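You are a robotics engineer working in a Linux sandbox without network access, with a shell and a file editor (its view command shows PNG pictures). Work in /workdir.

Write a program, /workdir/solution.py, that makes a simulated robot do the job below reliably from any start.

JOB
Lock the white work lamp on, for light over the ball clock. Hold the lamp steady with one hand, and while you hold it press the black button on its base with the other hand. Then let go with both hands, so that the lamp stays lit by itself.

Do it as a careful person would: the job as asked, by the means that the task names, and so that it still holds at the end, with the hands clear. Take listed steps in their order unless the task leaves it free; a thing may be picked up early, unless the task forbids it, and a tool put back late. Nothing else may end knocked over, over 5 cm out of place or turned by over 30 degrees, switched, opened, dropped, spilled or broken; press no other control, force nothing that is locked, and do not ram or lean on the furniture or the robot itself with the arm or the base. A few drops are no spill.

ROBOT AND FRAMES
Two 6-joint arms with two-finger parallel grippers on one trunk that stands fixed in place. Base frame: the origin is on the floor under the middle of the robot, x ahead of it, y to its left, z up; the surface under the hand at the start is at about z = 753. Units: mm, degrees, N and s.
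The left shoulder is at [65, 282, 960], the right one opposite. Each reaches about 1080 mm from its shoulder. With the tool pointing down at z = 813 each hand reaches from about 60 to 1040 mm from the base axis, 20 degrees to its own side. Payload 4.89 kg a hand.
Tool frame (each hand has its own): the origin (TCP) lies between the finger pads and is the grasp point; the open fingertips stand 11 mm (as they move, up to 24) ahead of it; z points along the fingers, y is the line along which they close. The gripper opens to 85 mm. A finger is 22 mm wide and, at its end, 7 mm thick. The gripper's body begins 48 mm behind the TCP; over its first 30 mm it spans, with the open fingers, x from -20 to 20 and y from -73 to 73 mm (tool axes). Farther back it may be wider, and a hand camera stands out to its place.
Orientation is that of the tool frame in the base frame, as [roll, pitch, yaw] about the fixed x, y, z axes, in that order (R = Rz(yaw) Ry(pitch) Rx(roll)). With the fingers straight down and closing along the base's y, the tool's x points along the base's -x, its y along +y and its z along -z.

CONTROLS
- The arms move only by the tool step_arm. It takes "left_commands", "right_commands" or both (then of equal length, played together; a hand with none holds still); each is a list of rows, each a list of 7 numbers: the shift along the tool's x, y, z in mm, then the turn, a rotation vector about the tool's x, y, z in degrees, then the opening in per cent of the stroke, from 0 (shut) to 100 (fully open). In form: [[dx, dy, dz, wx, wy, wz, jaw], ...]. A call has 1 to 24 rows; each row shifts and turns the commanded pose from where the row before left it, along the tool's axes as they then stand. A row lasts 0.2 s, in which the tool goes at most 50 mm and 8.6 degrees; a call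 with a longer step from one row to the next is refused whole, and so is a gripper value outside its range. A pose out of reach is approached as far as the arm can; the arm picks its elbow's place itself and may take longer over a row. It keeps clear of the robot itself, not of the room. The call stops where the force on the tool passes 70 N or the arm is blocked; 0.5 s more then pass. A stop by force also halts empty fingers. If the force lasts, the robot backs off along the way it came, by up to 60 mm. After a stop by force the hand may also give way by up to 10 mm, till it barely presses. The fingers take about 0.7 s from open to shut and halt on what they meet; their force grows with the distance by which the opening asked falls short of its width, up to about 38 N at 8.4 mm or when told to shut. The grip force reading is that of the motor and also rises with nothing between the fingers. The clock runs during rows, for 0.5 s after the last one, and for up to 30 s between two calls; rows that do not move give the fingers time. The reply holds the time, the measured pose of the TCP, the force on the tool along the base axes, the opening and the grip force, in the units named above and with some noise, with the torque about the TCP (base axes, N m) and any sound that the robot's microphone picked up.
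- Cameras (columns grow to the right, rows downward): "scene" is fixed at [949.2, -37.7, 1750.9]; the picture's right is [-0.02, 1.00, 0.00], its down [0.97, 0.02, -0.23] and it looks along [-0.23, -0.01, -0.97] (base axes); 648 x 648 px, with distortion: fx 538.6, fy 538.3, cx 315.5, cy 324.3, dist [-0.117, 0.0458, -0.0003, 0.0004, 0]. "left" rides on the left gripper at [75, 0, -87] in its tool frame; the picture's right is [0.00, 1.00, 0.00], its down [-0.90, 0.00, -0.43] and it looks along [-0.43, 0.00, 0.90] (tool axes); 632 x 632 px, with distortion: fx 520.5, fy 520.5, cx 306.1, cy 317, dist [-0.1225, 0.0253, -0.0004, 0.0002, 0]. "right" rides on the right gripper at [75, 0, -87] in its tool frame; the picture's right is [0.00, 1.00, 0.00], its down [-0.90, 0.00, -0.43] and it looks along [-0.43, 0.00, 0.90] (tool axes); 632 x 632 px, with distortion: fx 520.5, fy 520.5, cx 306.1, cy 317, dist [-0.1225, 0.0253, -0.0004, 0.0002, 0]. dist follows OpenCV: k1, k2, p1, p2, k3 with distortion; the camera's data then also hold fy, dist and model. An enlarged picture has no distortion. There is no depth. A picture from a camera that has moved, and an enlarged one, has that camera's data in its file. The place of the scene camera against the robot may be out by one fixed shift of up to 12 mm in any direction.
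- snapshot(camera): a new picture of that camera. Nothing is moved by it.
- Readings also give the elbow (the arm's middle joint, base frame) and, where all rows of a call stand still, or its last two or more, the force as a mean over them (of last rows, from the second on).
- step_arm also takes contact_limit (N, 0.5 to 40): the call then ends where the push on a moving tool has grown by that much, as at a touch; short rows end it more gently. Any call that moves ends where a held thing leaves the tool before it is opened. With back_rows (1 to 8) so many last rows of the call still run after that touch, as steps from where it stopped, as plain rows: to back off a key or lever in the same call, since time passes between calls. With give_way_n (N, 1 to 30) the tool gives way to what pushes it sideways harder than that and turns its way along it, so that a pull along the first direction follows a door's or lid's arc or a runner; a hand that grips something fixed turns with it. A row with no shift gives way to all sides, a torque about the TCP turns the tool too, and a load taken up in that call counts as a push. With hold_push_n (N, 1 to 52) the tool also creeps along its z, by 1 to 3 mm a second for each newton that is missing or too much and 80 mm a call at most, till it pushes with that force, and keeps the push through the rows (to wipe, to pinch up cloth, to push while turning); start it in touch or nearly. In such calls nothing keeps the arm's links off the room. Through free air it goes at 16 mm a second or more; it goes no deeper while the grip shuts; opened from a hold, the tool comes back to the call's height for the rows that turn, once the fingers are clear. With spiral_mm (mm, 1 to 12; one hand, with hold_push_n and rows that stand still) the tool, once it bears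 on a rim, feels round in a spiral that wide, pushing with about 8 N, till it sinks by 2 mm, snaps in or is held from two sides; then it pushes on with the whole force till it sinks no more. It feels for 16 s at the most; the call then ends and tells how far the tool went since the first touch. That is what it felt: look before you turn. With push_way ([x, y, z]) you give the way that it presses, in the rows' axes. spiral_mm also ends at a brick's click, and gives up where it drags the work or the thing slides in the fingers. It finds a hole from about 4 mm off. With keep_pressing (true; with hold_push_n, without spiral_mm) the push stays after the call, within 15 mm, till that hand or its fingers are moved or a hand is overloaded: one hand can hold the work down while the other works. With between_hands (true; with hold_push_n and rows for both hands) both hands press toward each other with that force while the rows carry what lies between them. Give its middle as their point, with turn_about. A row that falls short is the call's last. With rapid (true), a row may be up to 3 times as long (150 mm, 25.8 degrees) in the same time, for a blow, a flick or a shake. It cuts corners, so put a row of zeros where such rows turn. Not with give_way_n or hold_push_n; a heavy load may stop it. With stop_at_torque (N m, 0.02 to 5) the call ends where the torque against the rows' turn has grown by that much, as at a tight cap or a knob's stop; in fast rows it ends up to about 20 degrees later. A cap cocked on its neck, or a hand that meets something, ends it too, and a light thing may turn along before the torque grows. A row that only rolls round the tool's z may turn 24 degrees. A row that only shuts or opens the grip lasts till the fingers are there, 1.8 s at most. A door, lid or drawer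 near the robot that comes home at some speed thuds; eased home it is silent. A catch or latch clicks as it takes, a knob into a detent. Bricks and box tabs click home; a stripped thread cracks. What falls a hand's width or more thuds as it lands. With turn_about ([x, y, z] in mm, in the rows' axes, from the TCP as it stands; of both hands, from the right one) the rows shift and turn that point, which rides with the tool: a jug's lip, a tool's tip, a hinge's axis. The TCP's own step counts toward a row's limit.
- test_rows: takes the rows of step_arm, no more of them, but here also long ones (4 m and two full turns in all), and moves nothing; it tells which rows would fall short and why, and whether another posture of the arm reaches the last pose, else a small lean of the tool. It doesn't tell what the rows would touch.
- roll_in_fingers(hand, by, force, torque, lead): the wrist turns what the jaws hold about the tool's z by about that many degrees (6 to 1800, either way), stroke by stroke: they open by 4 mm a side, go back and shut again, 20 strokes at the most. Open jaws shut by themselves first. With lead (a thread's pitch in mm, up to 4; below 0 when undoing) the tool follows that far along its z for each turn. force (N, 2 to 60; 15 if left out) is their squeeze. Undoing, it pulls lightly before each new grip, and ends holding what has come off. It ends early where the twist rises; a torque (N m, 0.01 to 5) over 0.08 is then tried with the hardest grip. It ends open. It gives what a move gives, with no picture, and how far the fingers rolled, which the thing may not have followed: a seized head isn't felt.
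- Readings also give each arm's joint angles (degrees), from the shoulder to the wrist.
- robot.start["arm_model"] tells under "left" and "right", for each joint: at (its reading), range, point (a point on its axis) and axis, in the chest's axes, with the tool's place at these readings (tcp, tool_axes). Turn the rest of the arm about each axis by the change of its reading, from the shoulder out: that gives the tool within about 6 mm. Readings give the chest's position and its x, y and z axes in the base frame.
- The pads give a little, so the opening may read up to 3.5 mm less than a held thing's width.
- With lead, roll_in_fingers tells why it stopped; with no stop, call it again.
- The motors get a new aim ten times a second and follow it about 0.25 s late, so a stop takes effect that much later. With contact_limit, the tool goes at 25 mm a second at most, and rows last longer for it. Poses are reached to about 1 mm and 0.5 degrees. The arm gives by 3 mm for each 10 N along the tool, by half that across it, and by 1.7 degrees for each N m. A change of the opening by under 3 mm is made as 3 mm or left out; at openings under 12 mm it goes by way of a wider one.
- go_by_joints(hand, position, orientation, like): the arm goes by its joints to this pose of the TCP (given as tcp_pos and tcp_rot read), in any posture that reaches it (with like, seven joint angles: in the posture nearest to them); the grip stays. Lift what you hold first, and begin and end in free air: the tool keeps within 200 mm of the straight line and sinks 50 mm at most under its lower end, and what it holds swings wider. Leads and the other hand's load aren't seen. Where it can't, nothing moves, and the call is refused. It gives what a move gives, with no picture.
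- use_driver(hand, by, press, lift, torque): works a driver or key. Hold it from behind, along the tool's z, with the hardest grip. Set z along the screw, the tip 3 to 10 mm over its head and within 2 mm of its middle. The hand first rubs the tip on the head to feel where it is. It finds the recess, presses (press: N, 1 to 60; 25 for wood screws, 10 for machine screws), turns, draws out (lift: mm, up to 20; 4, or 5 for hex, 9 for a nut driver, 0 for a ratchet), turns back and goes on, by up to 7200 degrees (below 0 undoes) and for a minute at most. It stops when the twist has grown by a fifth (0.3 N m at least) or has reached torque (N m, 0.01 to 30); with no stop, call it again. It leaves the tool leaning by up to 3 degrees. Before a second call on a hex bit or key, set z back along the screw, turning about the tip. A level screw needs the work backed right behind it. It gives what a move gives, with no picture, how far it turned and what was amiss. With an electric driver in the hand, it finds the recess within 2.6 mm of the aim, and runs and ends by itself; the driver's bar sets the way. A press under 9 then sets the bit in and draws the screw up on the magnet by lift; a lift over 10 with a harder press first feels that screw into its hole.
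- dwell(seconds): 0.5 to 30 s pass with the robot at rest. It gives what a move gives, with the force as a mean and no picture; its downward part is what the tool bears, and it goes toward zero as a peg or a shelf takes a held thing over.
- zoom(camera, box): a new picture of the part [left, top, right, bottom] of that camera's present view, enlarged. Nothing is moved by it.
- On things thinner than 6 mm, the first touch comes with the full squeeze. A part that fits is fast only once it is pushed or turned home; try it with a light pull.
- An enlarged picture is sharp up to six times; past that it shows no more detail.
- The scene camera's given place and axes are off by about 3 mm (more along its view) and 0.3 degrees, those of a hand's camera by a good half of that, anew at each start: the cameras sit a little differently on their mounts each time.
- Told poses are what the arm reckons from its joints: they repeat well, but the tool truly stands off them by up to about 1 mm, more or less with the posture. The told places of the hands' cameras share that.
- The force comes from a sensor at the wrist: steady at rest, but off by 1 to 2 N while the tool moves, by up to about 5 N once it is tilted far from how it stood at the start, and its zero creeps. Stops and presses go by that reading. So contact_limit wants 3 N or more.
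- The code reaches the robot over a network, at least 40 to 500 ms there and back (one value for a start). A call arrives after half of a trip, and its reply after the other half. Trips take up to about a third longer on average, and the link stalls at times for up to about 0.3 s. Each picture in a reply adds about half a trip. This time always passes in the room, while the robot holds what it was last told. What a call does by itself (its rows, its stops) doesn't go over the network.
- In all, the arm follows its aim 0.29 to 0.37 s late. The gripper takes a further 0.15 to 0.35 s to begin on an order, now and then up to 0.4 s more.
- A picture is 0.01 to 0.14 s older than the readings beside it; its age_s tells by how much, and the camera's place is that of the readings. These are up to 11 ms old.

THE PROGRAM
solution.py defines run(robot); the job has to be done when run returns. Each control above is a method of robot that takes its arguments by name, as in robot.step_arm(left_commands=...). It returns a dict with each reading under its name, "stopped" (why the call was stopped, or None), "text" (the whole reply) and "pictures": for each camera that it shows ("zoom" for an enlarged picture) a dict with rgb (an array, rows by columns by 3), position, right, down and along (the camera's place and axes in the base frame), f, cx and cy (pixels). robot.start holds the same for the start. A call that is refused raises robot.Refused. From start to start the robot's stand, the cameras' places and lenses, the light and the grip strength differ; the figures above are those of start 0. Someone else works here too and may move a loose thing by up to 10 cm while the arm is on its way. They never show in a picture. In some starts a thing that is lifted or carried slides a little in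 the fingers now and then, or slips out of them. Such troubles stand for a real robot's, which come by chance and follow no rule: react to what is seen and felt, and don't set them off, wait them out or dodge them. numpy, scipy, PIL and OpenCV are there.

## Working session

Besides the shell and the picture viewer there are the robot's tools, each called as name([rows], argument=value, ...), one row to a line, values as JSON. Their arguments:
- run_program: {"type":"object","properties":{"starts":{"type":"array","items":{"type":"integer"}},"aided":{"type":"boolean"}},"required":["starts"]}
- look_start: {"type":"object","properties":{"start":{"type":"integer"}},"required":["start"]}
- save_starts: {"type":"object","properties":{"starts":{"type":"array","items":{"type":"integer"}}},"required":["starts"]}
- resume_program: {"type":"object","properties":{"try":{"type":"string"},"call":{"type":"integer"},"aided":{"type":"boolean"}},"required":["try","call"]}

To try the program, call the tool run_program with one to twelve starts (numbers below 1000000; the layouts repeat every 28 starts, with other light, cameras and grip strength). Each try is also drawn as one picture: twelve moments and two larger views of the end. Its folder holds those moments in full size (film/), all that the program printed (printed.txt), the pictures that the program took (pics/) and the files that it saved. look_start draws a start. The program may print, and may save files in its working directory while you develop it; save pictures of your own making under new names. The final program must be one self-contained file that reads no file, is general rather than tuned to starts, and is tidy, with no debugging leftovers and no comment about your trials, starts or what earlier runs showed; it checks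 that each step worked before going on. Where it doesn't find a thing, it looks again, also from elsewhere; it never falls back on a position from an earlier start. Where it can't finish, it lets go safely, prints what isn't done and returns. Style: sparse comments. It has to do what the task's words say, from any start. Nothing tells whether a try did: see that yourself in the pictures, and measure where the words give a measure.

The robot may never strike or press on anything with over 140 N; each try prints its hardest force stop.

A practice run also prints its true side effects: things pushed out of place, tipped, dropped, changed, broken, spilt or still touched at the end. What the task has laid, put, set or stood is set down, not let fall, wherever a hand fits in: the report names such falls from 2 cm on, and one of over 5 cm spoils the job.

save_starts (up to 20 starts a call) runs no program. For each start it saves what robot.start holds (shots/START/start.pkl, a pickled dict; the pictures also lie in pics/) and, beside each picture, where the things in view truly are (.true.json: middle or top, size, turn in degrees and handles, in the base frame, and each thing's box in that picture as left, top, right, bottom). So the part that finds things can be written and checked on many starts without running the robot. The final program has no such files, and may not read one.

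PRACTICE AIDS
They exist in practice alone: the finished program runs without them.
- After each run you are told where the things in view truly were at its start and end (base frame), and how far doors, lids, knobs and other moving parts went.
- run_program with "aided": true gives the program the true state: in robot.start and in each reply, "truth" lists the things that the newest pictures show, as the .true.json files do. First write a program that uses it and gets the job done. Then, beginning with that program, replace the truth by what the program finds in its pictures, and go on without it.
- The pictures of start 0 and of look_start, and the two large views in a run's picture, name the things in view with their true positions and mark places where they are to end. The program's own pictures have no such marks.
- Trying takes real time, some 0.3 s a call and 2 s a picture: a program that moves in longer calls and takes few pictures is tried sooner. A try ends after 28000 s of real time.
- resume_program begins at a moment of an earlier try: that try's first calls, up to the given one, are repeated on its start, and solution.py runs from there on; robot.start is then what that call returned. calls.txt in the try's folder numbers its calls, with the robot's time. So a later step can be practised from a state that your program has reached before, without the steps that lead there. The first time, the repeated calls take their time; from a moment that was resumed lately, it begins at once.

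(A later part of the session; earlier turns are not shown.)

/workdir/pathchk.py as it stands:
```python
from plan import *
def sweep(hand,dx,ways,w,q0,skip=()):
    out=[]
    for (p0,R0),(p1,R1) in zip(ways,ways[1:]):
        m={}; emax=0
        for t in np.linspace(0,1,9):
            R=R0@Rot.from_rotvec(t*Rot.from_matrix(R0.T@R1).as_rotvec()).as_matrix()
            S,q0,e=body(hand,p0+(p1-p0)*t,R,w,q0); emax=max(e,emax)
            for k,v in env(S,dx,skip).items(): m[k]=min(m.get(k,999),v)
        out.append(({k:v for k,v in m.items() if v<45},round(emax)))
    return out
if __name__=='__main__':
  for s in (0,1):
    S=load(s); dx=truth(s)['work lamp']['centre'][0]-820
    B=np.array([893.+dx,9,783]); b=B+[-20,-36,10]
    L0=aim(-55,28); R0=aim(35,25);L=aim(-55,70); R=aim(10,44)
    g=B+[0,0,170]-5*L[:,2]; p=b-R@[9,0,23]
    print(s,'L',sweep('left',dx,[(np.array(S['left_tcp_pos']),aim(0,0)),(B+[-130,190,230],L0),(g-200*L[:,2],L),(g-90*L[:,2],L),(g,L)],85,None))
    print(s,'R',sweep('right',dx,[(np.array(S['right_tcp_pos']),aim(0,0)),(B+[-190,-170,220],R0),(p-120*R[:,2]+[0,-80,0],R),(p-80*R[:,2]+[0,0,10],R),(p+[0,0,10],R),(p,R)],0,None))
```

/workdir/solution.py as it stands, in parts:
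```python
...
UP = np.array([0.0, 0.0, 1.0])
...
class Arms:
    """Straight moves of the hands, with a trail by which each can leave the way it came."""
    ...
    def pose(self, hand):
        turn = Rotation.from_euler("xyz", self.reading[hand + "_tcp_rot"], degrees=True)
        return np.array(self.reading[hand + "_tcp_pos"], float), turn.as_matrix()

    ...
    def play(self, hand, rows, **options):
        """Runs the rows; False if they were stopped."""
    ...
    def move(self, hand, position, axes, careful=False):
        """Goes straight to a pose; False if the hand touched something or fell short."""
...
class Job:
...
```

```bash
cd /workdir && sed -i 's/^GRIP_WAYS = .*/GRIP_WAYS = ((-55, 70), (-47, 67), (-61, 68))/; s/^PRESS_WAYS = .*/PRESS_WAYS = ((10, 44), (14, 46), (7, 46))/' solution.py && time python pathchk2.py 2>&1 | cut -c1-260
```

```text
0 (-55, 70) (10, 44) hand-hand [45, 39, 44]
0 (-47, 67) (14, 46) hand-hand [47, 41, 45]
0 (-61, 68) (7, 46) hand-hand [54, 41, 46]
100 (-55, 70) (10, 44) hand-hand [45, 39, 44]
100 (-47, 67) (14, 46) hand-hand [47, 41, 45]
100 (-61, 68) (7, 46) hand-hand [54, 41, 46]
('Rstart', 0) {'wall': 13}
('L(-55, 70)', 2) {'stem': 35}
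('R(10, 44)', 1) {'plug': 42, 'shade': 27}
('R(10, 44)', 2) {'strip': 26, 'plug': 22, 'wires': 28, 'cord': 24, 'stem': 19, 'collar': 10, 'shade': 25}
('R(10, 44)', 3) {'strip': 26, 'plug': 18, 'wires': 18, 'cord': 20, 'stem': 19, 'collar': 9, 'shade': 33}
('L(-47, 67)', 2) {'stem': 35}
('R(14, 46)', 1) {'plug': 40, 'shade': 44}
('R(14, 46)', 2) {'strip': 25, 'plug': 18, 'wires': 29, 'cord': 28, 'stem': 20, 'collar': 11, 'shade': 42}
('R(14, 46)', 3) {'strip': 25, 'plug': 14, 'wires': 21, 'cord': 25, 'stem': 20, 'collar': 10}
('L(-61, 68)', 1) {'cab': 26}
('L(-61, 68)', 2) {'stem': 35}
('R(7, 46)', 1) {'shade': 32}
('R(7, 46)', 2) {'strip': 31, 'plug': 26, 'wires': 24, 'cord': 18, 'stem': 19, 'collar': 11, 'shade': 30}
('R(7, 46)', 3) {'strip': 31, 'plug': 22, 'ctrl': 42, 'wires': 15, 'cord': 15, 'stem': 19, 'collar': 10, 'shade': 39}
real	0m22.817s
user	0m22.828s
sys	0m0.168s
```

run_program(starts=[0,19,20])

```text
start 0: the program ran to its end; ended at 77 s after 39 calls; force stops 0; side effects: none; picture: runs/007_start0/film.png
truly, at the start (base frame, mm): work lamp middle [820.0, 9.0, 955.0], turned -90.0 degrees; work lamp button middle [873.0, -27.0, 790.0], slid to -0.0 (shut 0.0, open 2.0); soldering iron middle [640.0, -265.0, 787.0], turned 0.0 degrees; soldering station switch middle [650.0, -411.0, 818.0], turned to -9.0 degrees (shut -9.0, open 9.0); teal jumper wire middle [714.0, 197.0, 755.0]; white jumper wire middle [705.0, 187.0, 756.0]; ping pong ball middle [720.0, 400.0, 751.0], turned -80.0 degrees; blue jumper wire middle [702.0, 191.0, 753.0]; yellow jumper wire middle [701.0, 194.0, 749.0]; ping pong ball middle [765.0, 258.0, 755.0], turned -104.0 degrees; white jumper wire middle [796.0, 234.0, 776.0]; purple jumper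 wire middle [797.0, 231.0, 775.0]; soldering station middle [715.0, -375.0, 797.0], turned -90.0 degrees; orange jumper wire middle [799.0, 234.0, 773.0]; ping pong ball middle [753.0, 208.0, 755.0], turned -104.0 degrees; blue dish middle [615.0, 400.0, 731.0], turned -90.0 degrees
truly, at the end (base frame, mm): work lamp middle [820.0, 9.0, 955.0], turned -90.0 degrees; work lamp button middle [873.0, -27.0, 790.0], slid to -0.0 (shut 0.0, open 2.0); soldering iron middle [640.0, -265.0, 787.0], turned 0.0 degrees; soldering station switch middle [650.0, -411.0, 818.0], turned to -9.0 degrees (shut -9.0, open 9.0); teal jumper wire middle [714.0, 197.0, 755.0]; white jumper wire middle [705.0, 187.0, 756.0]; ping pong ball middle [720.0, 400.0, 751.0], turned -80.0 degrees; blue jumper wire middle [702.0, 191.0, 753.0]; yellow jumper wire middle [701.0, 194.0, 749.0]; ping pong ball middle [765.0, 258.0, 755.0], turned -104.0 degrees; white jumper wire middle [796.0, 234.0, 776.0]; purple jumper wire middle [797.0, 231.0, 775.0]; ping pong ball middle [753.0, 208.0, 755.0], turned -104.0 degrees; orange jumper wire middle [799.0, 234.0, 773.0]; soldering station middle [715.0, -375.0, 797.0], turned -90.0 degrees; blue dish middle [615.0, 400.0, 731.0], turned -90.0 degrees
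truly, parts that move: work lamp button slides from 0 (shut) to 2 (open) mm: -0 at the start, -0 to 2 on the way, -0 at the end; soldering station switch turns from -9 (shut) to 9 (open) degrees: -9 at the start, -9 to -9 on the way, -9 at the end; temperature dial turns from -70 (shut) to 70 (open) degrees: -70 at the start, -70 to -70 on the way, -70 at the end; hour button slides from 0 (shut) to 1 (open) mm: -0 at the start, -0 to -0 on the way, -0 at the end; minute button slides from 0 (shut) to 1 (open) mm: -0 at the start, -0 to -0 on the way, -0 at the end
The lamp stays lit by itself.
Both hands are clear.

start 19: the program ran to its end; ended at 77 s after 37 calls; force stops 0; side effects: none; picture: runs/007_start19/film.png
truly, at the start (base frame, mm): work lamp middle [870.0, 9.0, 955.0], turned -90.0 degrees; work lamp button middle [923.0, -27.0, 790.0], slid to -0.0 (shut 0.0, open 2.0); soldering station switch middle [700.0, -411.0, 818.0], turned to -9.0 degrees (shut -9.0, open 9.0); soldering station middle [765.0, -375.0, 797.0], turned -90.0 degrees; temperature dial middle [698.0, -395.0, 779.0], turned to -70.0 degrees (shut -70.0, open 70.0); charger's sprung contact middle [715.0, -452.0, 784.0], slid to -0.0 (shut 0.0, open 3.0); soldering iron middle [690.0, -265.0, 787.0], turned 0.0 degrees; soldering iron cord middle [589.0, -386.0, 760.0]; cell charger middle [740.0, -475.0, 770.0], turned -90.0 degrees; iron rest middle [700.0, -265.0, 775.0], turned -90.0 degrees; soldering station plug middle [918.0, -364.0, 841.0], turned -90.0 degrees; white jumper wire middle [755.0, 187.0, 756.0]; blue jumper wire middle [752.0, 191.0, 753.0]; yellow jumper wire middle [751.0, 194.0, 749.0]; teal jumper wire middle [764.0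, 197.0, 755.0]; charger plug middle [918.0, -468.0, 841.0], turned -90.0 degrees
truly, at the end (base frame, mm): work lamp middle [870.0, 9.0, 955.0], turned -90.0 degrees; work lamp button middle [923.0, -27.0, 790.0], slid to -0.0 (shut 0.0, open 2.0); soldering station switch middle [700.0, -411.0, 818.0], turned to -9.0 degrees (shut -9.0, open 9.0); soldering station middle [765.0, -375.0, 797.0], turned -90.0 degrees; temperature dial middle [698.0, -395.0, 779.0], turned to -70.0 degrees (shut -70.0, open 70.0); charger's sprung contact middle [715.0, -452.0, 784.0], slid to -0.0 (shut 0.0, open 3.0); soldering iron middle [690.0, -265.0, 787.0], turned 0.0 degrees; soldering iron cord middle [589.0, -386.0, 760.0]; cell charger middle [740.0, -475.0, 770.0], turned -90.0 degrees; iron rest middle [700.0, -265.0, 775.0], turned -90.0 degrees; soldering station plug middle [918.0, -364.0, 841.0], turned -90.0 degrees; white jumper wire middle [755.0, 187.0, 756.0]; blue jumper wire middle [752.0, 191.0, 753.0]; yellow jumper wire middle [751.0, 194.0, 749.0]; teal jumper wire middle [764.0, 197.0, 755.0]; charger plug middle [918.0, -468.0, 841.0], turned -90.0 degrees
truly, parts that move: work lamp button slides from 0 (shut) to 2 (open) mm: -0 at the start, -0 to 2 on the way, -0 at the end; soldering station switch turns from -9 (shut) to 9 (open) degrees: -9 at the start, -9 to -9 on the way, -9 at the end; temperature dial turns from -70 (shut) to 70 (open) degrees: -70 at the start, -70 to -70 on the way, -70 at the end; charger's sprung contact slides from 0 (shut) to 3 (open) mm: -0 at the start, -0 to -0 on the way, -0 at the end; hour button slides from 0 (shut) to 1 (open) mm: -0 at the start, -0 to -0 on the way, -0 at the end; minute button slides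 from 0 (shut) to 1 (open) mm: -0 at the start, -0 to -0 on the way, -0 at the end; clock socket switch turns from -9 (shut) to 9 (open) degrees: 9 at the start, 9 to 9 on the way, 9 at the end
The lamp stays lit by itself.
Both hands are clear.

start 20: the program ran to its end; ended at 79 s after 40 calls; force stops 0; side effects: none; picture: runs/007_start20/film.png
truly, at the start (base frame, mm): work lamp middle [920.0, 9.0, 955.0], turned -90.0 degrees; work lamp button middle [973.0, -27.0, 790.0], slid to -0.0 (shut 0.0, open 2.0); green carrier board middle [645.0, -155.0, 757.0], turned -86.0 degrees; soldering iron middle [740.0, -265.0, 787.0], turned 0.0 degrees; soldering iron cord middle [639.0, -386.0, 760.0]; bare copper lead middle [705.0, -130.0, 754.0], turned -70.0 degrees; iron rest middle [750.0, -265.0, 775.0], turned -90.0 degrees; soldering station switch middle [750.0, -411.0, 818.0], turned to -9.0 degrees (shut -9.0, open 9.0); brass wool pot middle [765.0, -185.0, 763.0], turned -90.0 degrees; temperature dial middle [748.0, -395.0, 779.0], turned to -70.0 degrees (shut -70.0, open 70.0); sleeve offcut middle [722.0, -40.0, 757.0], turned -98.0 degrees; offcut tin middle [735.0, -45.0, 761.0], turned -84.0 degrees; sleeve offcut middle [735.0, -45.0, 757.0], turned -84.0 degrees; white jumper wire middle [805.0, 187.0, 756.0]; sleeve offcut middle [748.0, -50.0, 757.0], turned -70.0 degrees; blue jumper wire middle [802.0, 191.0, 753.0]
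truly, at the end (base frame, mm): work lamp middle [920.0, 9.0, 955.0], turned -90.0 degrees; work lamp button middle [973.0, -27.0, 790.0], slid to -0.0 (shut 0.0, open 2.0); green carrier board middle [645.0, -155.0, 757.0], turned -86.0 degrees; soldering iron middle [740.0, -265.0, 787.0], turned 0.0 degrees; soldering iron cord middle [639.0, -386.0, 760.0]; bare copper lead middle [705.0, -130.0, 754.0], turned -70.0 degrees; iron rest middle [750.0, -265.0, 775.0], turned -90.0 degrees; soldering station switch middle [750.0, -411.0, 818.0], turned to -9.0 degrees (shut -9.0, open 9.0); brass wool pot middle [765.0, -185.0, 763.0], turned -90.0 degrees; temperature dial middle [748.0, -395.0, 779.0], turned to -70.0 degrees (shut -70.0, open 70.0); sleeve offcut middle [722.0, -40.0, 757.0], turned -98.0 degrees; offcut tin middle [735.0, -45.0, 761.0], turned -84.0 degrees; sleeve offcut middle [735.0, -45.0, 757.0], turned -84.0 degrees; white jumper wire middle [805.0, 187.0, 756.0]; blue jumper wire middle [802.0, 191.0, 753.0]; sleeve offcut middle [748.0, -50.0, 757.0], turned -70.0 degrees
truly, parts that move: work lamp button slides from 0 (shut) to 2 (open) mm: -0 at the start, -0 to 2 on the way, -0 at the end; soldering station switch turns from -9 (shut) to 9 (open) degrees: -9 at the start, -9 to -9 on the way, -9 at the end; temperature dial turns from -70 (shut) to 70 (open) degrees: -70 at the start, -70 to -70 on the way, -70 at the end; hour button slides from 0 (shut) to 1 (open) mm: -0 at the start, -0 to -0 on the way, -0 at the end; minute button slides from 0 (shut) to 1 (open) mm: -0 at the start, -0 to -0 on the way, -0 at the end
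The lamp stays lit by itself.
Both hands are clear.
```

View /workdir/runs/007_start0/film.png

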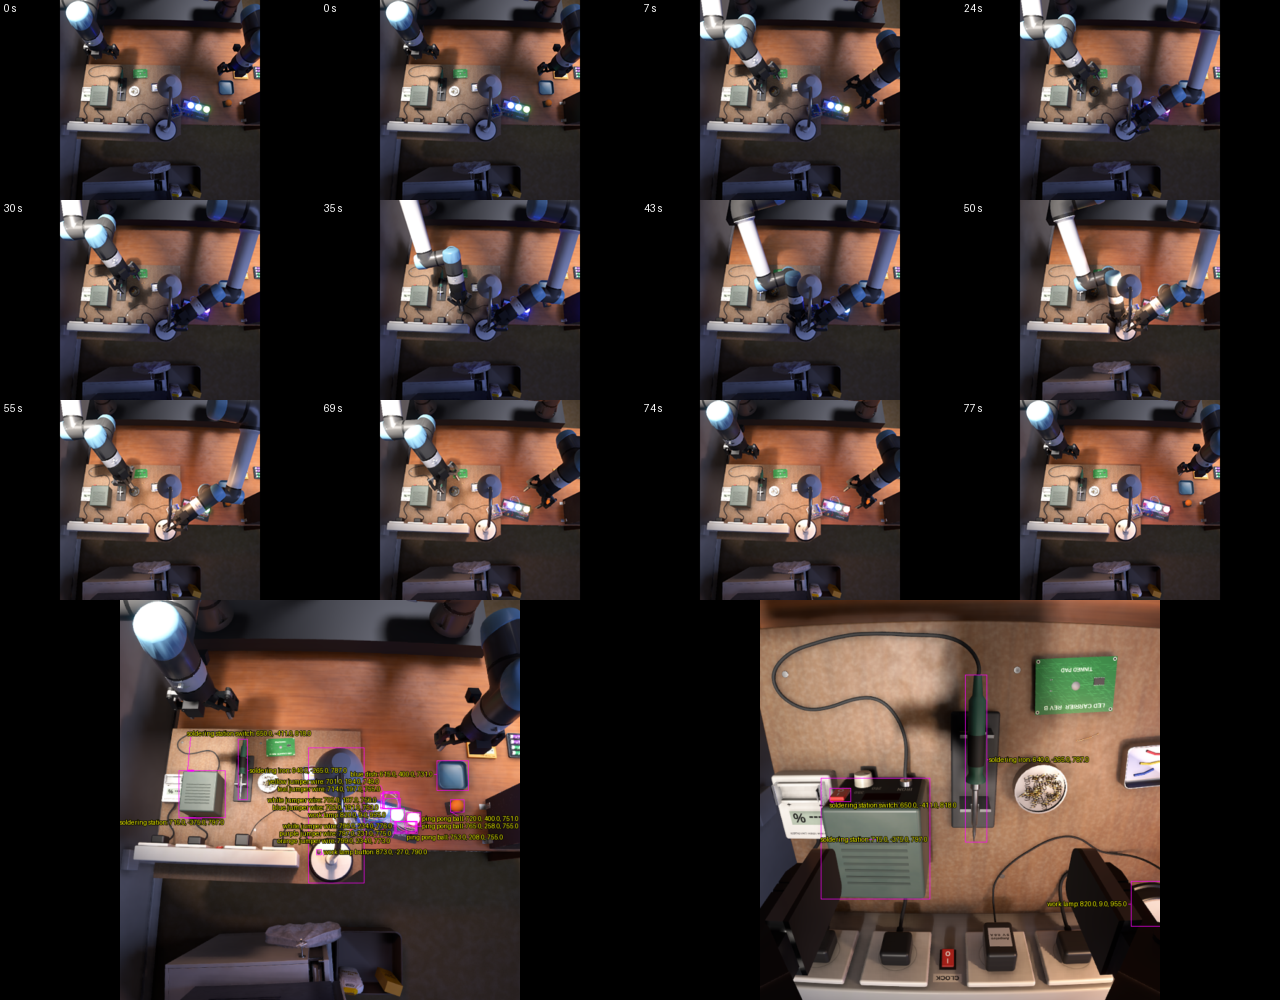

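```bash
cd /workdir && cat runs/007_start0/calls.txt | cut -c1-250; ls runs/007_start0 runs/007_start0/*/
```

```text
1 0.1 s snapshot
2 4.1 s step_arm
3 7.0 s step_arm
4 7.1 s snapshot
5 7.3 s snapshot
6 10.3 s step_arm
7 10.4 s snapshot
8 16.5 s step_arm
9 17.4 s step_arm
10 17.5 s snapshot
11 21.2 s step_arm
12 21.3 s snapshot
13 24.1 s step_arm
14 24.2 s snapshot
15 25.4 s step_arm
16 25.5 s snapshot
17 27.7 s step_arm
18 29.9 s step_arm
19 32.6 s step_arm
20 35.0 s step_arm
21 39.3 s step_arm
22 39.4 s snapshot
23 43.3 s step_arm
24 48.0 s step_arm
25 49.7 s step_arm
26 51.0 s step_arm
27 51.1 s snapshot
28 52.8 s step_arm
29 55.2 s step_arm
30 57.5 s step_arm
31 59.9 s step_arm
32 61.3 s step_arm
33 63.3 s step_arm
34 65.8 s step_arm
35 68.5 s step_arm
36 70.7 s dwell
37 70.7 s snapshot
38 73.8 s step_arm
39 77.2 s step_arm
runs/007_start0:
calls.txt
film
film.png
pics
printed.txt
solution.py

runs/007_start0/film/:
00_0s.png
01_0s.png
02_7s.png
03_24s.png
04_30s.png
05_35s.png
06_43s.png
07_50s.png
08_55s.png
09_69s.png
10_74s.png
11_77s.png

runs/007_start0/pics/:
000_left.json
000_left.png
000_right.json
000_right.png
000_scene.json
000_scene.png
001_scene.json
001_scene.png
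005_left.json
005_left.png
006_right.json
006_right.png
008_right.json
008_right.png
012_right.json
012_right.png
014_right.json
014_right.png
017_left.json
017_left.png
019_left.json
019_left.png
027_right.json
027_right.png
034_right.json
034_right.png
047_right.json
047_right.png
```

```bash
cd /workdir && cp solution.py clean.py && cat > harness_a.txt <<'EOF'


# ---- temporary test harness
_above = find_from_above
find_from_above = lambda picture: None
GRIP_WAYS = GRIP_WAYS[1:] + GRIP_WAYS[:1]
PRESS_WAYS = PRESS_WAYS[1:] + PRESS_WAYS[:1]
_search = Job.search
def _s(self):
    lamp = _search(self); print("search", lamp); return lamp
Job.search = _s
_play = Arms.play
def _p(self, hand, rows, **o):
    ok = _play(self, hand, rows, **o)
    r = self.reading
    print(round(r["clock"], 1), hand, len(rows), o, r[hand + "_tcp_pos"], r[hand + "_force"], r["left_gripper_width"], r["left_grasp_force"], r["stopped"], r.get("sound"))
    return ok
Arms.play = _p
EOF
cat clean.py harness_a.txt > solution.py
```

```text
(no output)
```

run_program(starts=[0,19,20])

```text
start 0: the program ran to its end; ended at 88 s after 48 calls; force stops 0; side effects: none; picture: runs/008_start0/film.png
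truly, at the start (base frame, mm): work lamp middle [820.0, 9.0, 955.0], turned -90.0 degrees; work lamp button middle [873.0, -27.0, 790.0], slid to -0.0 (shut 0.0, open 2.0); soldering iron middle [640.0, -265.0, 787.0], turned 0.0 degrees; soldering station switch middle [650.0, -411.0, 818.0], turned to -9.0 degrees (shut -9.0, open 9.0); teal jumper wire middle [714.0, 197.0, 755.0]; white jumper wire middle [705.0, 187.0, 756.0]; ping pong ball middle [720.0, 400.0, 751.0], turned -80.0 degrees; blue jumper wire middle [702.0, 191.0, 753.0]; yellow jumper wire middle [701.0, 194.0, 749.0]; ping pong ball middle [765.0, 258.0, 755.0], turned -104.0 degrees; white jumper wire middle [796.0, 234.0, 776.0]; purple jumper wire middle [797.0, 231.0, 775.0]; soldering station middle [715.0, -375.0, 797.0], turned -90.0 degrees; orange jumper wire middle [799.0, 234.0, 773.0]; ping pong ball middle [753.0, 208.0, 755.0], turned -104.0 degrees; blue dish middle [615.0, 400.0, 731.0], turned -90.0 degrees
truly, at the end (base frame, mm): work lamp middle [820.0, 9.0, 955.0], turned -90.0 degrees; work lamp button middle [873.0, -27.0, 790.0], slid to -0.0 (shut 0.0, open 2.0); soldering iron middle [640.0, -265.0, 787.0], turned 0.0 degrees; soldering station switch middle [650.0, -411.0, 818.0], turned to -9.0 degrees (shut -9.0, open 9.0); teal jumper wire middle [714.0, 197.0, 755.0]; white jumper wire middle [705.0, 187.0, 756.0]; ping pong ball middle [720.0, 400.0, 751.0], turned -80.0 degrees; blue jumper wire middle [702.0, 191.0, 753.0]; yellow jumper wire middle [701.0, 194.0, 749.0]; ping pong ball middle [765.0, 258.0, 755.0], turned -104.0 degrees; white jumper wire middle [796.0, 234.0, 776.0]; purple jumper wire middle [797.0, 231.0, 775.0]; soldering station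 middle [715.0, -375.0, 797.0], turned -90.0 degrees; orange jumper wire middle [799.0, 234.0, 773.0]; ping pong ball middle [753.0, 208.0, 755.0], turned -104.0 degrees; blue dish middle [615.0, 400.0, 731.0], turned -90.0 degrees
truly, parts that move: work lamp button slides from 0 (shut) to 2 (open) mm: -0 at the start, -0 to 2 on the way, -0 at the end; soldering station switch turns from -9 (shut) to 9 (open) degrees: -9 at the start, -9 to -9 on the way, -9 at the end; temperature dial turns from -70 (shut) to 70 (open) degrees: -70 at the start, -70 to -70 on the way, -70 at the end; charger's sprung contact slides from 0 (shut) to 3 (open) mm: -0 at the start, -0 to -0 on the way, -0 at the end; clock socket switch turns from -9 (shut) to 9 (open) degrees: 9 at the start, 9 to 9 on the way, 9 at the end; tester contact slider slides from 0 (shut) to 12 (open) mm: -0 at the start, -0 to -0 on the way, -0 at the end; hour button slides from 0 (shut) to 1 (open) mm: -0 at the start, -0 to -0 on the way, -0 at the end; minute button slides from 0 (shut) to 1 (open) mm: -0 at the start, -0 to -0 on the way, -0 at the end
31075,   3.59119962, 788.31039786]), yaw=np.float64(0.0))
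10.2 left 13 {} [757.7, 203.5, 1018.6] [1.5, 0.0, 1.0] 85.1 0.1 None None
13.1 right 11 {} [698.1, -176.6, 1008.7] [-1.2, -0.9, 0.0] 85.1 0.0 None None
16.4 left 9 {} [767.7, 147.3, 1031.0] [2.1, 0.9, 2.2] 85.1 0.1 None None
22.6 left 13 {'contact_limit': 6.0} [849.2, 59.3, 979.8] [2.2, 0.1, 2.4] 85.1 0.1 None None
26.5 left 7 {'contact_limit': 6.0} [892.9, 12.8, 954.2] [1.5, 0.5, 1.7] 85.1 0.1 None None
27.4 left 1 {'contact_limit': 6.0} [894.4, 13.2, 953.2] [1.7, 0.2, 1.9] 85.1 0.1 None None
30.0 left 5 {} [894.2, 13.1, 953.2] [2.4, 0.6, 1.9] 38.3 0.1 None None
31.4 left 2 {} [890.9, 10.0, 953.2] [2.1, 0.4, 2.3] 38.3 0.1 None None
33.7 left 5 {} [891.0, 10.1, 953.2] [2.1, 0.2, 2.4] 20.3 0.0 None None
35.9 left 5 {} [890.9, 10.0, 953.2] [1.1, 0.2, 2.3] 12.4 38.2 None None
38.6 right 5 {} [698.1, -176.8, 1008.5] [-1.3, -0.6, 0.1] 12.4 37.9 None None
40.8 right 7 {} [785.5, -129.2, 898.3] [-1.4, -1.2, 0.4] 12.4 37.5 None None
45.2 right 10 {'contact_limit': 6.0} [811.0, -43.5, 878.5] [-0.8, -1.4, 0.1] 12.4 37.9 None None
49.2 right 8 {'contact_limit': 6.0} [862.9, -30.4, 828.2] [-1.3, -0.9, 0.4] 12.4 37.4 None None
50.1 right 1 {'contact_limit': 6.0} [862.9, -31.5, 826.6] [-1.0, -0.9, 0.5] 12.4 37.8 None None
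54.6 right 24 {'contact_limit': 6.0, 'back_rows': 2} [862.5, -31.4, 815.3] [-0.5, -0.9, 5.3] 12.4 37.7 None None
56.4 right 5 {} [862.4, -31.4, 833.0] [-0.8, -1.1, 0.1] 12.4 38.2 None None
57.7 right 3 {} [811.2, -43.0, 878.6] [-0.8, -0.7, -0.3] 12.4 37.3 None None
59.5 right 4 {} [785.1, -129.3, 898.6] [-0.9, -0.8, -0.2] 12.4 37.0 None None
61.7 right 7 {} [698.0, -176.2, 1008.9] [-0.6, -0.8, -0.2] 12.4 37.9 None None
64.0 left 5 {} [890.9, 10.0, 953.2] [2.1, 0.4, 2.0] 38.0 0.0 None None
66.6 left 5 {} [890.9, 10.0, 953.1] [2.3, 0.4, 2.1] 84.8 0.0 None None
67.9 left 3 {} [849.8, 59.9, 979.5] [2.2, 0.4, 1.6] 84.8 0.1 None None
69.8 left 6 {} [767.3, 147.0, 1031.5] [2.6, -0.1, 1.5] 84.8 0.1 None None
72.4 left 9 {} [756.8, 204.0, 1018.4] [1.3, 0.1, 1.0] 84.8 0.1 None None
74.9 right 5 {} [698.2, -176.2, 1008.7] [-0.8, -0.6, 0.5] 84.8 0.1 None None
80.3 right 11 {} [470.4, -269.5, 1080.1] [-0.6, -0.3, 0.3] 84.8 0.1 None None
82.6 right 8 {} [581.4, -289.5, 1046.9] [-0.2, -0.1, 0.3] 84.8 0.0 None None
86.0 left 13 {} [470.5, 268.8, 1079.7] [2.2, 0.1, 0.6] 84.8 0.1 None None
88.4 left 8 {} [631.0, 305.3, 1005.2] [0.3, 0.1, 0.3] 84.8 0.0 None None
The lamp stays lit by itself.
Both hands are clear.

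start 19: the program ran to its end; ended at 97 s after 51 calls; force stops 0; side effects: none; picture: runs/008_start19/film.png
truly, at the start (base frame, mm): work lamp middle [870.0, 9.0, 955.0], turned -90.0 degrees; work lamp button middle [923.0, -27.0, 790.0], slid to -0.0 (shut 0.0, open 2.0); soldering station switch middle [700.0, -411.0, 818.0], turned to -9.0 degrees (shut -9.0, open 9.0); soldering station middle [765.0, -375.0, 797.0], turned -90.0 degrees; temperature dial middle [698.0, -395.0, 779.0], turned to -70.0 degrees (shut -70.0, open 70.0); charger's sprung contact middle [715.0, -452.0, 784.0], slid to -0.0 (shut 0.0, open 3.0); soldering iron middle [690.0, -265.0, 787.0], turned 0.0 degrees; soldering iron cord middle [589.0, -386.0, 760.0]; cell charger middle [740.0, -475.0, 770.0], turned -90.0 degrees; iron rest middle [700.0, -265.0, 775.0], turned -90.0 degrees; soldering station plug middle [918.0, -364.0, 841.0], turned -90.0 degrees; white jumper wire middle [755.0, 187.0, 756.0]; blue jumper wire middle [752.0, 191.0, 753.0]; yellow jumper wire middle [751.0, 194.0, 749.0]; teal jumper wire middle [764.0, 197.0, 755.0]; charger plug middle [918.0, -468.0, 841.0], turned -90.0 degrees
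truly, at the end (base frame, mm): work lamp middle [870.0, 9.0, 955.0], turned -90.0 degrees; work lamp button middle [924.0, -27.0, 790.0], slid to -0.0 (shut 0.0, open 2.0); soldering station switch middle [700.0, -411.0, 818.0], turned to -9.0 degrees (shut -9.0, open 9.0); soldering station middle [765.0, -375.0, 797.0], turned -90.0 degrees; temperature dial middle [698.0, -395.0, 779.0], turned to -70.0 degrees (shut -70.0, open 70.0); charger's sprung contact middle [715.0, -452.0, 784.0], slid to -0.0 (shut 0.0, open 3.0); soldering iron middle [690.0, -265.0, 787.0], turned 0.0 degrees; soldering iron cord middle [589.0, -386.0, 760.0]; cell charger middle [740.0, -475.0, 770.0], turned -90.0 degrees; iron rest middle [700.0, -265.0, 775.0], turned -90.0 degrees; white jumper wire middle [755.0, 187.0, 756.0]; soldering station plug middle [918.0, -364.0, 841.0], turned -90.0 degrees; blue jumper wire middle [752.0, 191.0, 753.0]; yellow jumper wire middle [751.0, 194.0, 749.0]; teal jumper wire middle [764.0, 197.0, 755.0]; charger plug middle [918.0, -468.0, 841.0], turned -90.0 degrees
truly, parts that move: work lamp button slides from 0 (shut) to 2 (open) mm: -0 at the start, -0 to 2 on the way, -0 at the end; soldering station switch turns from -9 (shut) to 9 (open) degrees: -9 at the start, -9 to -9 on the way, -9 at the end; temperature dial turns from -70 (shut) to 70 (open) degrees: -70 at the start, -70 to -70 on the way, -70 at the end; charger's sprung contact slides from 0 (shut) to 3 (open) mm: -0 at the start, -0 to -0 on the way, -0 at the end; clock socket switch turns from -9 (shut) to 9 (open) degrees: 9 at the start, 9 to 9 on the way, 9 at the end; tester contact slider slides from 0 (shut) to 12 (open) mm: -0 at the start, -0 to -0 on the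 way, -0 at the end; hour button slides from 0 (shut) to 1 (open) mm: -0 at the start, -0 to -0 on the way, -0 at the end; minute button slides from 0 (shut) to 1 (open) mm: -0 at the start, -0 to -0 on the way, -0 at the end
 [813.7, 149.2, 1035.6] [0.5, 0.1, -1.0] 85.1 0.1 None None
25.2 left 13 {'contact_limit': 6.0} [895.0, 61.2, 985.5] [0.5, 0.2, -0.5] 85.1 0.1 None None
29.1 left 7 {'contact_limit': 6.0} [938.2, 14.8, 957.1] [0.9, 0.0, -0.9] 85.1 0.1 None None
31.8 left 5 {} [938.2, 15.0, 957.1] [0.7, 0.0, -0.9] 38.0 0.1 None None
34.7 left 5 {} [938.2, 15.0, 957.1] [0.7, 0.0, -0.9] 20.7 0.0 None None
37.1 left 5 {} [937.8, 14.4, 957.1] [-1.4, -2.0, -0.6] 12.7 21.6 None None
39.8 right 5 {} [745.8, -171.1, 1005.5] [-0.3, -0.1, 1.1] 12.7 22.1 None None
42.0 right 7 {} [832.6, -127.7, 903.7] [0.0, -0.5, 2.0] 12.7 21.6 None None
46.5 right 10 {'contact_limit': 6.0} [855.4, -41.6, 884.5] [-0.1, -0.8, 1.8] 12.7 21.5 None None
47.4 right 1 {'contact_limit': 6.0} [856.5, -41.8, 883.5] [-0.1, -0.7, 2.3] 12.7 21.5 None None
51.9 right 9 {'contact_limit': 6.0} [914.1, -27.7, 825.4] [-0.7, -0.7, 2.4] 12.7 21.7 None None
56.4 right 24 {'contact_limit': 6.0, 'back_rows': 2} [913.9, -28.0, 815.1] [0.1, -0.9, 7.1] 12.7 21.4 None None
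58.1 right 5 {} [914.5, -27.7, 832.9] [0.2, -0.2, 1.7] 12.7 21.3 None None
59.7 right 4 {} [856.8, -41.9, 882.9] [0.0, -0.4, 1.3] 12.7 21.8 None None
61.6 right 4 {} [832.6, -128.2, 904.1] [-0.1, -0.7, 1.7] 12.7 22.2 None None
63.8 right 7 {} [745.9, -170.4, 1006.6] [-0.2, -0.1, 1.4] 12.7 22.2 None None
64.7 right 1 {} [746.2, -171.9, 1004.2] [-0.3, 0.0, 1.6] 12.7 21.9 None None
67.1 left 5 {} [937.9, 14.5, 957.1] [1.1, -0.2, -0.6] 38.4 0.0 None None
69.7 left 5 {} [937.9, 14.5, 957.1] [1.0, -0.1, -0.7] 85.1 0.1 None None
71.0 left 3 {} [895.1, 61.1, 985.7] [0.9, -0.5, -0.8] 85.1 0.0 None None
73.0 left 6 {} [814.4, 150.2, 1035.2] [0.9, -0.6, -1.4] 85.1 0.0 None None
74.0 left 1 {} [813.9, 149.3, 1035.5] [1.0, -0.1, -1.4] 85.1 0.0 None None
76.5 left 9 {} [804.6, 209.1, 1014.7] [0.6, 0.4, -0.2] 85.1 0.1 None None
77.5 left 1 {} [807.0, 209.5, 1014.6] [0.4, 0.4, -0.1] 85.1 0.1 None None
80.3 right 5 {} [746.1, -171.6, 1004.4] [0.0, 0.4, 2.0] 85.1 0.1 None None
86.1 right 13 {} [470.3, -270.1, 1081.1] [-0.2, -0.3, 1.4] 85.1 0.1 None None
87.1 right 1 {} [470.8, -269.8, 1079.2] [0.2, -0.2, 1.1] 85.1 0.1 None None
90.0 right 10 {} [679.4, -374.4, 1038.2] [0.5, 0.0, -0.5] 85.1 0.2 None None
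93.7 left 14 {} [469.0, 269.6, 1077.1] [1.3, 0.3, -0.4] 85.1 0.0 None None
94.7 left 1 {} [469.7, 270.4, 1080.7] [0.8, 0.1, -0.4] 85.1 0.1 None None
97.0 left 8 {} [578.5, 190.0, 1004.3] [0.1, -0.1, -0.1] 85.1 0.0 None None
The lamp stays lit by itself.
Both hands are clear.

start 20: the program ran to its end; ended at 90 s after 48 calls; force stops 0; side effects: none; picture: runs/008_start20/film.png
truly, at the start (base frame, mm): work lamp middle [920.0, 9.0, 955.0], turned -90.0 degrees; work lamp button middle [973.0, -27.0, 790.0], slid to -0.0 (shut 0.0, open 2.0); green carrier board middle [645.0, -155.0, 757.0], turned -86.0 degrees; soldering iron middle [740.0, -265.0, 787.0], turned 0.0 degrees; soldering iron cord middle [639.0, -386.0, 760.0]; bare copper lead middle [705.0, -130.0, 754.0], turned -70.0 degrees; iron rest middle [750.0, -265.0, 775.0], turned -90.0 degrees; soldering station switch middle [750.0, -411.0, 818.0], turned to -9.0 degrees (shut -9.0, open 9.0); brass wool pot middle [765.0, -185.0, 763.0], turned -90.0 degrees; temperature dial middle [748.0, -395.0, 779.0], turned to -70.0 degrees (shut -70.0, open 70.0); sleeve offcut middle [722.0, -40.0, 757.0], turned -98.0 degrees; offcut tin middle [735.0, -45.0, 761.0], turned -84.0 degrees; sleeve offcut middle [735.0, -45.0, 757.0], turned -84.0 degrees; white jumper wire middle [805.0, 187.0, 756.0]; sleeve offcut middle [748.0, -50.0, 757.0], turned -70.0 degrees; blue jumper wire middle [802.0, 191.0, 753.0]
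truly, at the end (base frame, mm): work lamp middle [921.0, 9.0, 955.0], turned -90.0 degrees; work lamp button middle [974.0, -27.0, 790.0], slid to -0.0 (shut 0.0, open 2.0); green carrier board middle [645.0, -155.0, 757.0], turned -86.0 degrees; soldering iron middle [740.0, -265.0, 787.0], turned 0.0 degrees; soldering iron cord middle [639.0, -386.0, 760.0]; bare copper lead middle [705.0, -130.0, 754.0], turned -70.0 degrees; iron rest middle [750.0, -265.0, 775.0], turned -90.0 degrees; soldering station switch middle [750.0, -411.0, 818.0], turned to -9.0 degrees (shut -9.0, open 9.0); brass wool pot middle [765.0, -185.0, 763.0], turned -90.0 degrees; temperature dial middle [748.0, -395.0, 779.0], turned to -70.0 degrees (shut -70.0, open 70.0); sleeve offcut middle [722.0, -40.0, 757.0], turned -98.0 degrees; offcut tin middle [735.0, -45.0, 761.0], turned -84.0 degrees; sleeve offcut middle [735.0, -45.0, 757.0], turned -84.0 degrees; white jumper wire middle [805.0, 187.0, 756.0]; sleeve offcut middle [748.0, -50.0, 757.0], turned -70.0 degrees; blue jumper wire middle [802.0, 191.0, 753.0]
truly, parts that move: work lamp button slides from 0 (shut) to 2 (open) mm: -0 at the start, -0 to 2 on the way, -0 at the end; soldering station switch turns from -9 (shut) to 9 (open) degrees: -9 at the start, -9 to -9 on the way, -9 at the end; temperature dial turns from -70 (shut) to 70 (open) degrees: -70 at the start, -70 to -70 on the way, -70 at the end; tester contact slider slides from 0 (shut) to 12 (open) mm: -0 at the start, -0 to -0 on the way, -0 at the end; hour button slides from 0 (shut) to 1 (open) mm: -0 at the start, -0 to -0 on the way, -0 at the end; minute button slides from 0 (shut) to 1 (open) mm: -0 at the start, -0 to -0 on the way, -0 at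 the end; clock socket switch turns from -9 (shut) to 9 (open) degrees: 9 at the start, 9 to 9 on the way, 9 at the end; charger's sprung contact slides from 0 (shut) to 3 (open) mm: -0 at the start, -0 to -0 on the way, -0 at the end
10.2 left 16 {} [851.0, 205.2, 1024.2] [-0.4, 0.6, -0.1] 85.2 0.1 None None
11.1 left 1 {} [852.4, 205.9, 1023.1] [-0.2, 0.2, 0.1] 85.2 0.1 None None
14.6 right 14 {} [791.8, -174.5, 1013.0] [0.6, -0.2, -0.9] 85.2 0.1 None None
17.6 left 8 {} [864.3, 148.5, 1035.9] [0.3, -1.0, -0.8] 85.2 0.1 None None
23.8 left 13 {'contact_limit': 6.0} [945.8, 61.0, 984.3] [0.5, -0.9, -1.0] 85.2 0.0 None None
27.6 left 7 {'contact_limit': 6.0} [989.0, 14.5, 957.5] [-0.1, -0.7, -0.9] 85.2 0.0 None None
30.4 left 5 {} [989.8, 14.3, 957.5] [0.9, 0.1, -0.1] 38.4 0.0 None None
32.7 left 5 {} [989.8, 14.3, 957.5] [1.2, 0.1, -0.3] 20.4 0.0 None None
34.8 left 5 {} [989.5, 13.8, 957.6] [0.1, -2.7, -0.5] 12.8 36.4 None None
37.7 right 5 {} [791.3, -175.5, 1012.8] [0.4, -0.4, -0.4] 12.8 35.7 None None
39.8 right 7 {} [882.3, -127.5, 902.9] [0.4, 0.3, -0.8] 12.8 36.4 None None
44.1 right 10 {'contact_limit': 6.0} [906.9, -41.5, 883.2] [0.7, 0.1, -0.4] 12.8 36.0 None None
48.1 right 8 {'contact_limit': 6.0} [957.4, -29.7, 830.4] [0.2, -0.1, -0.5] 12.8 35.8 None None
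53.5 right 24 {'contact_limit': 6.0, 'back_rows': 2} [957.3, -29.3, 813.4] [-0.6, -1.6, 3.9] 12.8 35.6 None None
55.1 right 5 {} [958.0, -29.4, 832.0] [0.6, 0.0, -0.8] 12.8 36.1 None None
56.4 right 3 {} [907.0, -42.2, 882.6] [1.3, 0.7, -0.4] 12.8 35.7 None None
58.2 right 4 {} [882.5, -126.5, 904.3] [1.0, 0.5, -0.5] 12.8 35.4 None None
59.1 right 1 {} [881.9, -127.2, 902.1] [0.3, 0.1, -0.2] 12.8 35.8 None None
61.2 right 7 {} [791.4, -176.8, 1012.8] [0.7, 0.1, -0.5] 12.8 35.8 None None
62.1 right 1 {} [791.3, -175.3, 1012.7] [0.4, -0.5, -0.3] 12.8 35.9 None None
64.2 left 5 {} [989.8, 13.9, 957.5] [1.2, -0.4, -0.3] 37.9 0.0 None None
66.7 left 5 {} [989.8, 13.9, 957.5] [1.3, -0.1, -0.4] 85.2 0.1 None None
68.0 left 3 {} [945.6, 61.5, 983.7] [0.7, -1.0, -1.6] 85.2 0.0 None None
69.9 left 6 {} [864.6, 148.3, 1036.7] [1.0, -1.3, -0.9] 85.2 0.1 None None
72.2 left 8 {} [851.8, 205.9, 1023.5] [-0.6, 0.0, -0.1] 85.2 0.0 None None
74.7 right 5 {} [791.6, -175.5, 1012.8] [0.8, -0.3, -0.3] 85.2 0.1 None None
80.5 right 14 {} [470.7, -270.3, 1079.8] [1.0, -0.3, -0.2] 85.2 0.0 None None
82.8 right 8 {} [510.8, -229.9, 1031.2] [0.7, -0.2, 0.2] 85.2 0.0 None None
86.7 left 16 {} [470.9, 270.6, 1078.9] [0.3, 0.5, -0.1] 85.2 0.0 None None
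87.6 left 1 {} [470.3, 269.5, 1081.2] [0.4, 0.9, -1.2] 85.2 0.1 None None
89.9 left 8 {} [555.5, 216.1, 1073.8] [-0.5, 1.1, 0.5] 85.2 0.0 None None
The lamp stays lit by itself.
Both hands are clear.
```

```bash
cd /workdir && cp clean.py solution.py && grep -i -n "stop\|touch\|click" runs/004_start1/printed.txt runs/005_start*/printed.txt runs/006_start*/printed.txt | cut -c1-420 | head -30
```

```text
runs/004_start1/printed.txt:1:3.5 None ([863.4, 199.7, 1012.7], [-0.5, 0.8, 0.5], 85.0, 0.0) ([803.2, -160.4, 1002.0], [1.3, -0.5, 0.7], 0.0, 28.8) [] ['stopped', 'text', 'truth', 'pictures']
runs/004_start1/printed.txt:2:7.3 None ([882.7, 167.3, 1023.7], [-2.6, 1.2, -0.7], 85.0, 0.1) ([880.8, -122.9, 903.2], [1.5, -0.4, 1.0], 0.0, 28.9) [] ['stopped', 'text', 'truth', 'pictures']
runs/004_start1/printed.txt:3:9.3 None ([941.5, 81.5, 986.0], [-2.5, 0.0, -0.1], 85.0, 0.0) ([908.8, -39.4, 882.9], [1.5, -0.3, 0.9], 0.0, 29.8) [] ['stopped', 'text', 'truth', 'pictures']
runs/004_start1/printed.txt:4:14.9 None ([990.0, 13.0, 954.1], [-2.6, 0.9, 0.2], 85.0, 0.0) ([909.1, -39.1, 882.8], [1.2, 0.0, 0.7], 0.0, 29.4) [] ['stopped', 'text', 'truth', 'pictures']
runs/004_start1/printed.txt:5:17.6 None ([990.0, 13.1, 954.4], [-2.8, 0.8, -0.1], 20.6, 0.1) ([909.1, -39.1, 882.8], [1.0, 0.0, 0.8], 0.0, 28.7) [] ['stopped', 'text', 'truth', 'pictures']
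runs/004_start1/printed.txt:6:20.4 None ([990.2, 13.3, 954.4], [-1.7, 1.6, 0.6], 12.9, 37.6) ([909.1, -39.1, 882.7], [1.1, 0.1, 0.7], 0.0, 28.6) [] ['stopped', 'text', 'truth', 'pictures']
runs/004_start1/printed.txt:7:25.6 None ([990.2, 13.2, 954.4], [-0.4, 0.6, 0.7], 12.9, 38.1) ([963.5, -28.7, 825.7], [0.9, -0.2, 1.2], 0.0, 29.0) [] ['stopped', 'text', 'truth', 'pictures']
runs/004_start1/printed.txt:8:28.3 None ([990.2, 13.2, 954.4], [-1.9, 2.2, 0.0], 12.9, 37.5) ([963.5, -28.6, 822.9], [1.3, -0.4, 1.5], 0.0, 28.6) [] ['stopped', 'text', 'truth', 'pictures']
runs/004_start1/printed.txt:10:29.8 None ([990.2, 13.2, 954.4], [0.3, 0.8, -0.3], 12.9, 38.1) ([963.4, -28.5, 819.9], [1.6, -0.4, 1.3], 0.0, 29.1) [] ['stopped', 'text', 'truth', 'pictures']
runs/004_start1/printed.txt:12:31.2 None ([990.2, 13.2, 954.4], [-2.3, 2.6, -0.1], 12.9, 38.4) ([963.5, -28.5, 818.9], [1.8, -0.3, 1.1], 0.0, 28.8) [] ['stopped', 'text', 'truth', 'pictures']
runs/004_start1/printed.txt:14:32.7 None ([990.2, 13.2, 954.4], [-0.5, 0.7, 0.7], 12.9, 38.3) ([963.4, -28.5, 818.0], [1.6, 0.0, 1.4], 0.0, 28.7) [] ['stopped', 'text', 'truth', 'pictures']
runs/004_start1/printed.txt:16:34.1 None ([990.2, 13.2, 954.4], [0.1, 0.1, -0.5], 12.9, 38.3) ([963.5, -28.4, 817.1], [1.5, -0.4, 1.9], 0.0, 28.1) [] ['stopped', 'text', 'truth', 'pictures']
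runs/004_start1/printed.txt:18:35.6 None ([990.2, 13.2, 954.4], [-1.6, 1.8, 0.5], 12.9, 38.1) ([963.2, -28.4, 816.6], [2.0, -0.1, 2.4], 0.0, 27.4) [] ['stopped', 'text', 'truth', 'pictures']
runs/004_start1/printed.txt:20:37.1 None ([990.2, 13.2, 954.4], [0.5, 0.5, -0.5], 12.9, 37.5) ([963.5, -28.5, 815.9], [1.7, -0.1, 2.9], 0.0, 27.6) ['heard: click'] ['stopped', 'text', 'heard', 'truth', 'pictures']
runs/004_start1/printed.txt:22:38.5 None ([990.2, 13.2, 954.4], [-0.1, 1.0, 0.3], 12.9, 38.0) ([963.4, -28.4, 814.8], [1.3, -0.4, 4.4], 0.0, 28.3) [] ['stopped', 'text', 'truth', 'pictures']
runs/004_start1/printed.txt:24:40.0 None ([990.2, 13.2, 954.4], [-1.8, 2.3, -0.1], 12.9, 37.8) ([963.4, -28.4, 814.8], [2.4, -0.2, 5.0], 0.0, 28.5) [] ['stopped', 'text', 'truth', 'pictures']
runs/004_start1/printed.txt:26:41.5 None ([990.1, 13.2, 954.4], [0.1, 1.1, -0.1], 12.9, 37.8) ([963.3, -28.4, 814.7], [1.0, -0.3, 6.9], 0.0, 27.8) [] ['stopped', 'text', 'truth', 'pictures']
runs/004_start1/printed.txt:28:42.9 None ([990.1, 13.2, 954.4], [-1.7, 2.2, 0.0], 12.9, 38.1) ([963.3, -28.4, 814.6], [2.3, 0.0, 8.0], 0.0, 27.8) [] ['stopped', 'text', 'truth', 'pictures']
runs/004_start1/printed.txt:30:44.4 None ([990.1, 13.2, 954.4], [0.4, 1.0, -0.3], 12.9, 38.0) ([963.3, -28.4, 814.6], [0.4, -0.6, 8.7], 0.0, 27.5) [] ['stopped', 'text', 'truth', 'pictures']
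runs/004_start1/printed.txt:32:45.8 None ([990.1, 13.2, 954.4], [-0.7, 1.4, -0.2], 12.9, 37.8) ([963.3, -28.4, 814.6], [0.8, -0.5, 9.7], 0.0, 28.0) [] ['stopped', 'text', 'truth', 'pictures']
runs/004_start1/printed.txt:34:47.3 None ([990.1, 13.2, 954.4], [1.3, 0.8, -0.2], 12.9, 38.1) ([963.2, -28.4, 814.5], [0.1, -1.0, 11.4], 0.0, 28.1) [] ['stopped', 'text', 'truth', 'pictures']
runs/004_start1/printed.txt:36:48.8 None ([990.1, 13.2, 954.4], [-0.5, 1.8, -0.6], 12.9, 38.0) ([963.2, -28.4, 814.5], [0.3, -0.9, 12.4], 0.0, 28.0) [] ['stopped', 'text', 'truth', 'pictures']
runs/004_start1/printed.txt:38:50.2 None ([990.1, 13.2, 954.4], [1.5, 0.8, 0.0], 12.9, 37.7) ([963.2, -28.4, 814.4], [-0.6, -1.2, 14.2], 0.0, 27.7) [] ['stopped', 'text', 'truth', 'pictures']
runs/004_start1/printed.txt:40:52.8 None ([990.1, 13.2, 954.4], [-2.1, 2.1, 0.3], 12.9, 37.5) ([963.9, -29.2, 817.1], [1.6, 0.1, 0.6], 0.0, 29.0) [] ['stopped', 'text', 'truth', 'pictures']
runs/004_start1/printed.txt:41:54.5 None ([990.1, 13.2, 954.4], [-2.4, 2.3, -0.2], 12.9, 38.4) ([908.6, -37.7, 883.2], [1.0, 0.1, 1.2], 0.0, 28.5) [] ['stopped', 'text', 'truth', 'pictures']
runs/004_start1/printed.txt:42:58.3 None ([990.0, 13.1, 954.4], [-2.5, 0.3, -0.5], 85.0, 0.1) ([908.7, -37.5, 883.5], [1.0, 0.1, 1.2], 0.0, 28.7) [] ['stopped', 'text', 'truth', 'pictures']
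runs/004_start1/printed.txt:43:60.8 None ([883.0, 167.2, 1023.7], [-2.4, 1.5, -1.2], 85.0, 0.0) ([881.6, -124.0, 902.2], [1.5, -0.1, 1.2], 0.0, 29.0) [] ['stopped', 'text', 'truth', 'pictures']
runs/004_start1/printed.txt:44:63.2 None ([862.0, 199.9, 1012.2], [-1.0, 0.2, 0.1], 85.0, 0.0) ([802.9, -160.4, 1002.7], [1.6, 0.1, 0.6], 0.0, 29.0) [] ['stopped', 'text', 'truth', 'pictures']
runs/004_start1/printed.txt:45:75.2 None ([862.2, 199.3, 1012.8], [-1.3, 0.7, 0.0], 85.0, 0.1) ([803.1, -160.5, 1003.0], [1.3, 0.0, 0.7], 0.0, 29.0) [] ['stopped', 'text', 'truth', 'pictures']
runs/005_start0/printed.txt:2:press: None click
```

```bash
cd /workdir && cat > harness_b.txt <<'EOF'


# ---- temporary test harness
GRIP_WAYS = GRIP_WAYS[2:] + GRIP_WAYS[:2]
PRESS_WAYS = PRESS_WAYS[2:] + PRESS_WAYS[:2]
_push = Job.push
_n = [0]
def _pp(self, force):
    _n[0] += 1
    arms = self.arms
    p, a = arms.pose("right")
    if _n[0] == 1 and self.lamp.middle[0] < 915:
        print("plain careful move onto the button")
        arms.play("right", [np.r_[a.T @ (-10 * UP), 0, 0, 0]] * 3, contact_limit=6.0)
        print({k: v for k, v in arms.reading.items() if k in ("stopped", "text", "heard")}, list(arms.reading))
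        arms.play("right", [np.r_[a.T @ (4 * UP), 0, 0, 0]] * 5)
    elif _n[0] == 1 and self.lamp.middle[0] < 965:
        print("missed press")
        arms.move("right", p + [-20, 0, 0], a, True)
        _push(self, force)
    elif _n[0] == 1:
        print("double press")
        _push(self, force)
        _push(self, force)
    else:
        _push(self, force)
Job.push = _pp
_play = Arms.play
def _p(self, hand, rows, **o):
    ok = _play(self, hand, rows, **o)
    r = self.reading
    if "back_rows" in o: print({k: v for k, v in r.items() if k in ("stopped", "text", "heard")}, list(r))
    return ok
Arms.play = _p
_look = Job.look
def _l(self):
    out = _look(self); print("look", out[0].middle.round(1), out[0].yaw, out[1]); return out
Job.look = _l
EOF
cat clean.py harness_b.txt > solution.py
```

```text
(no output)
```

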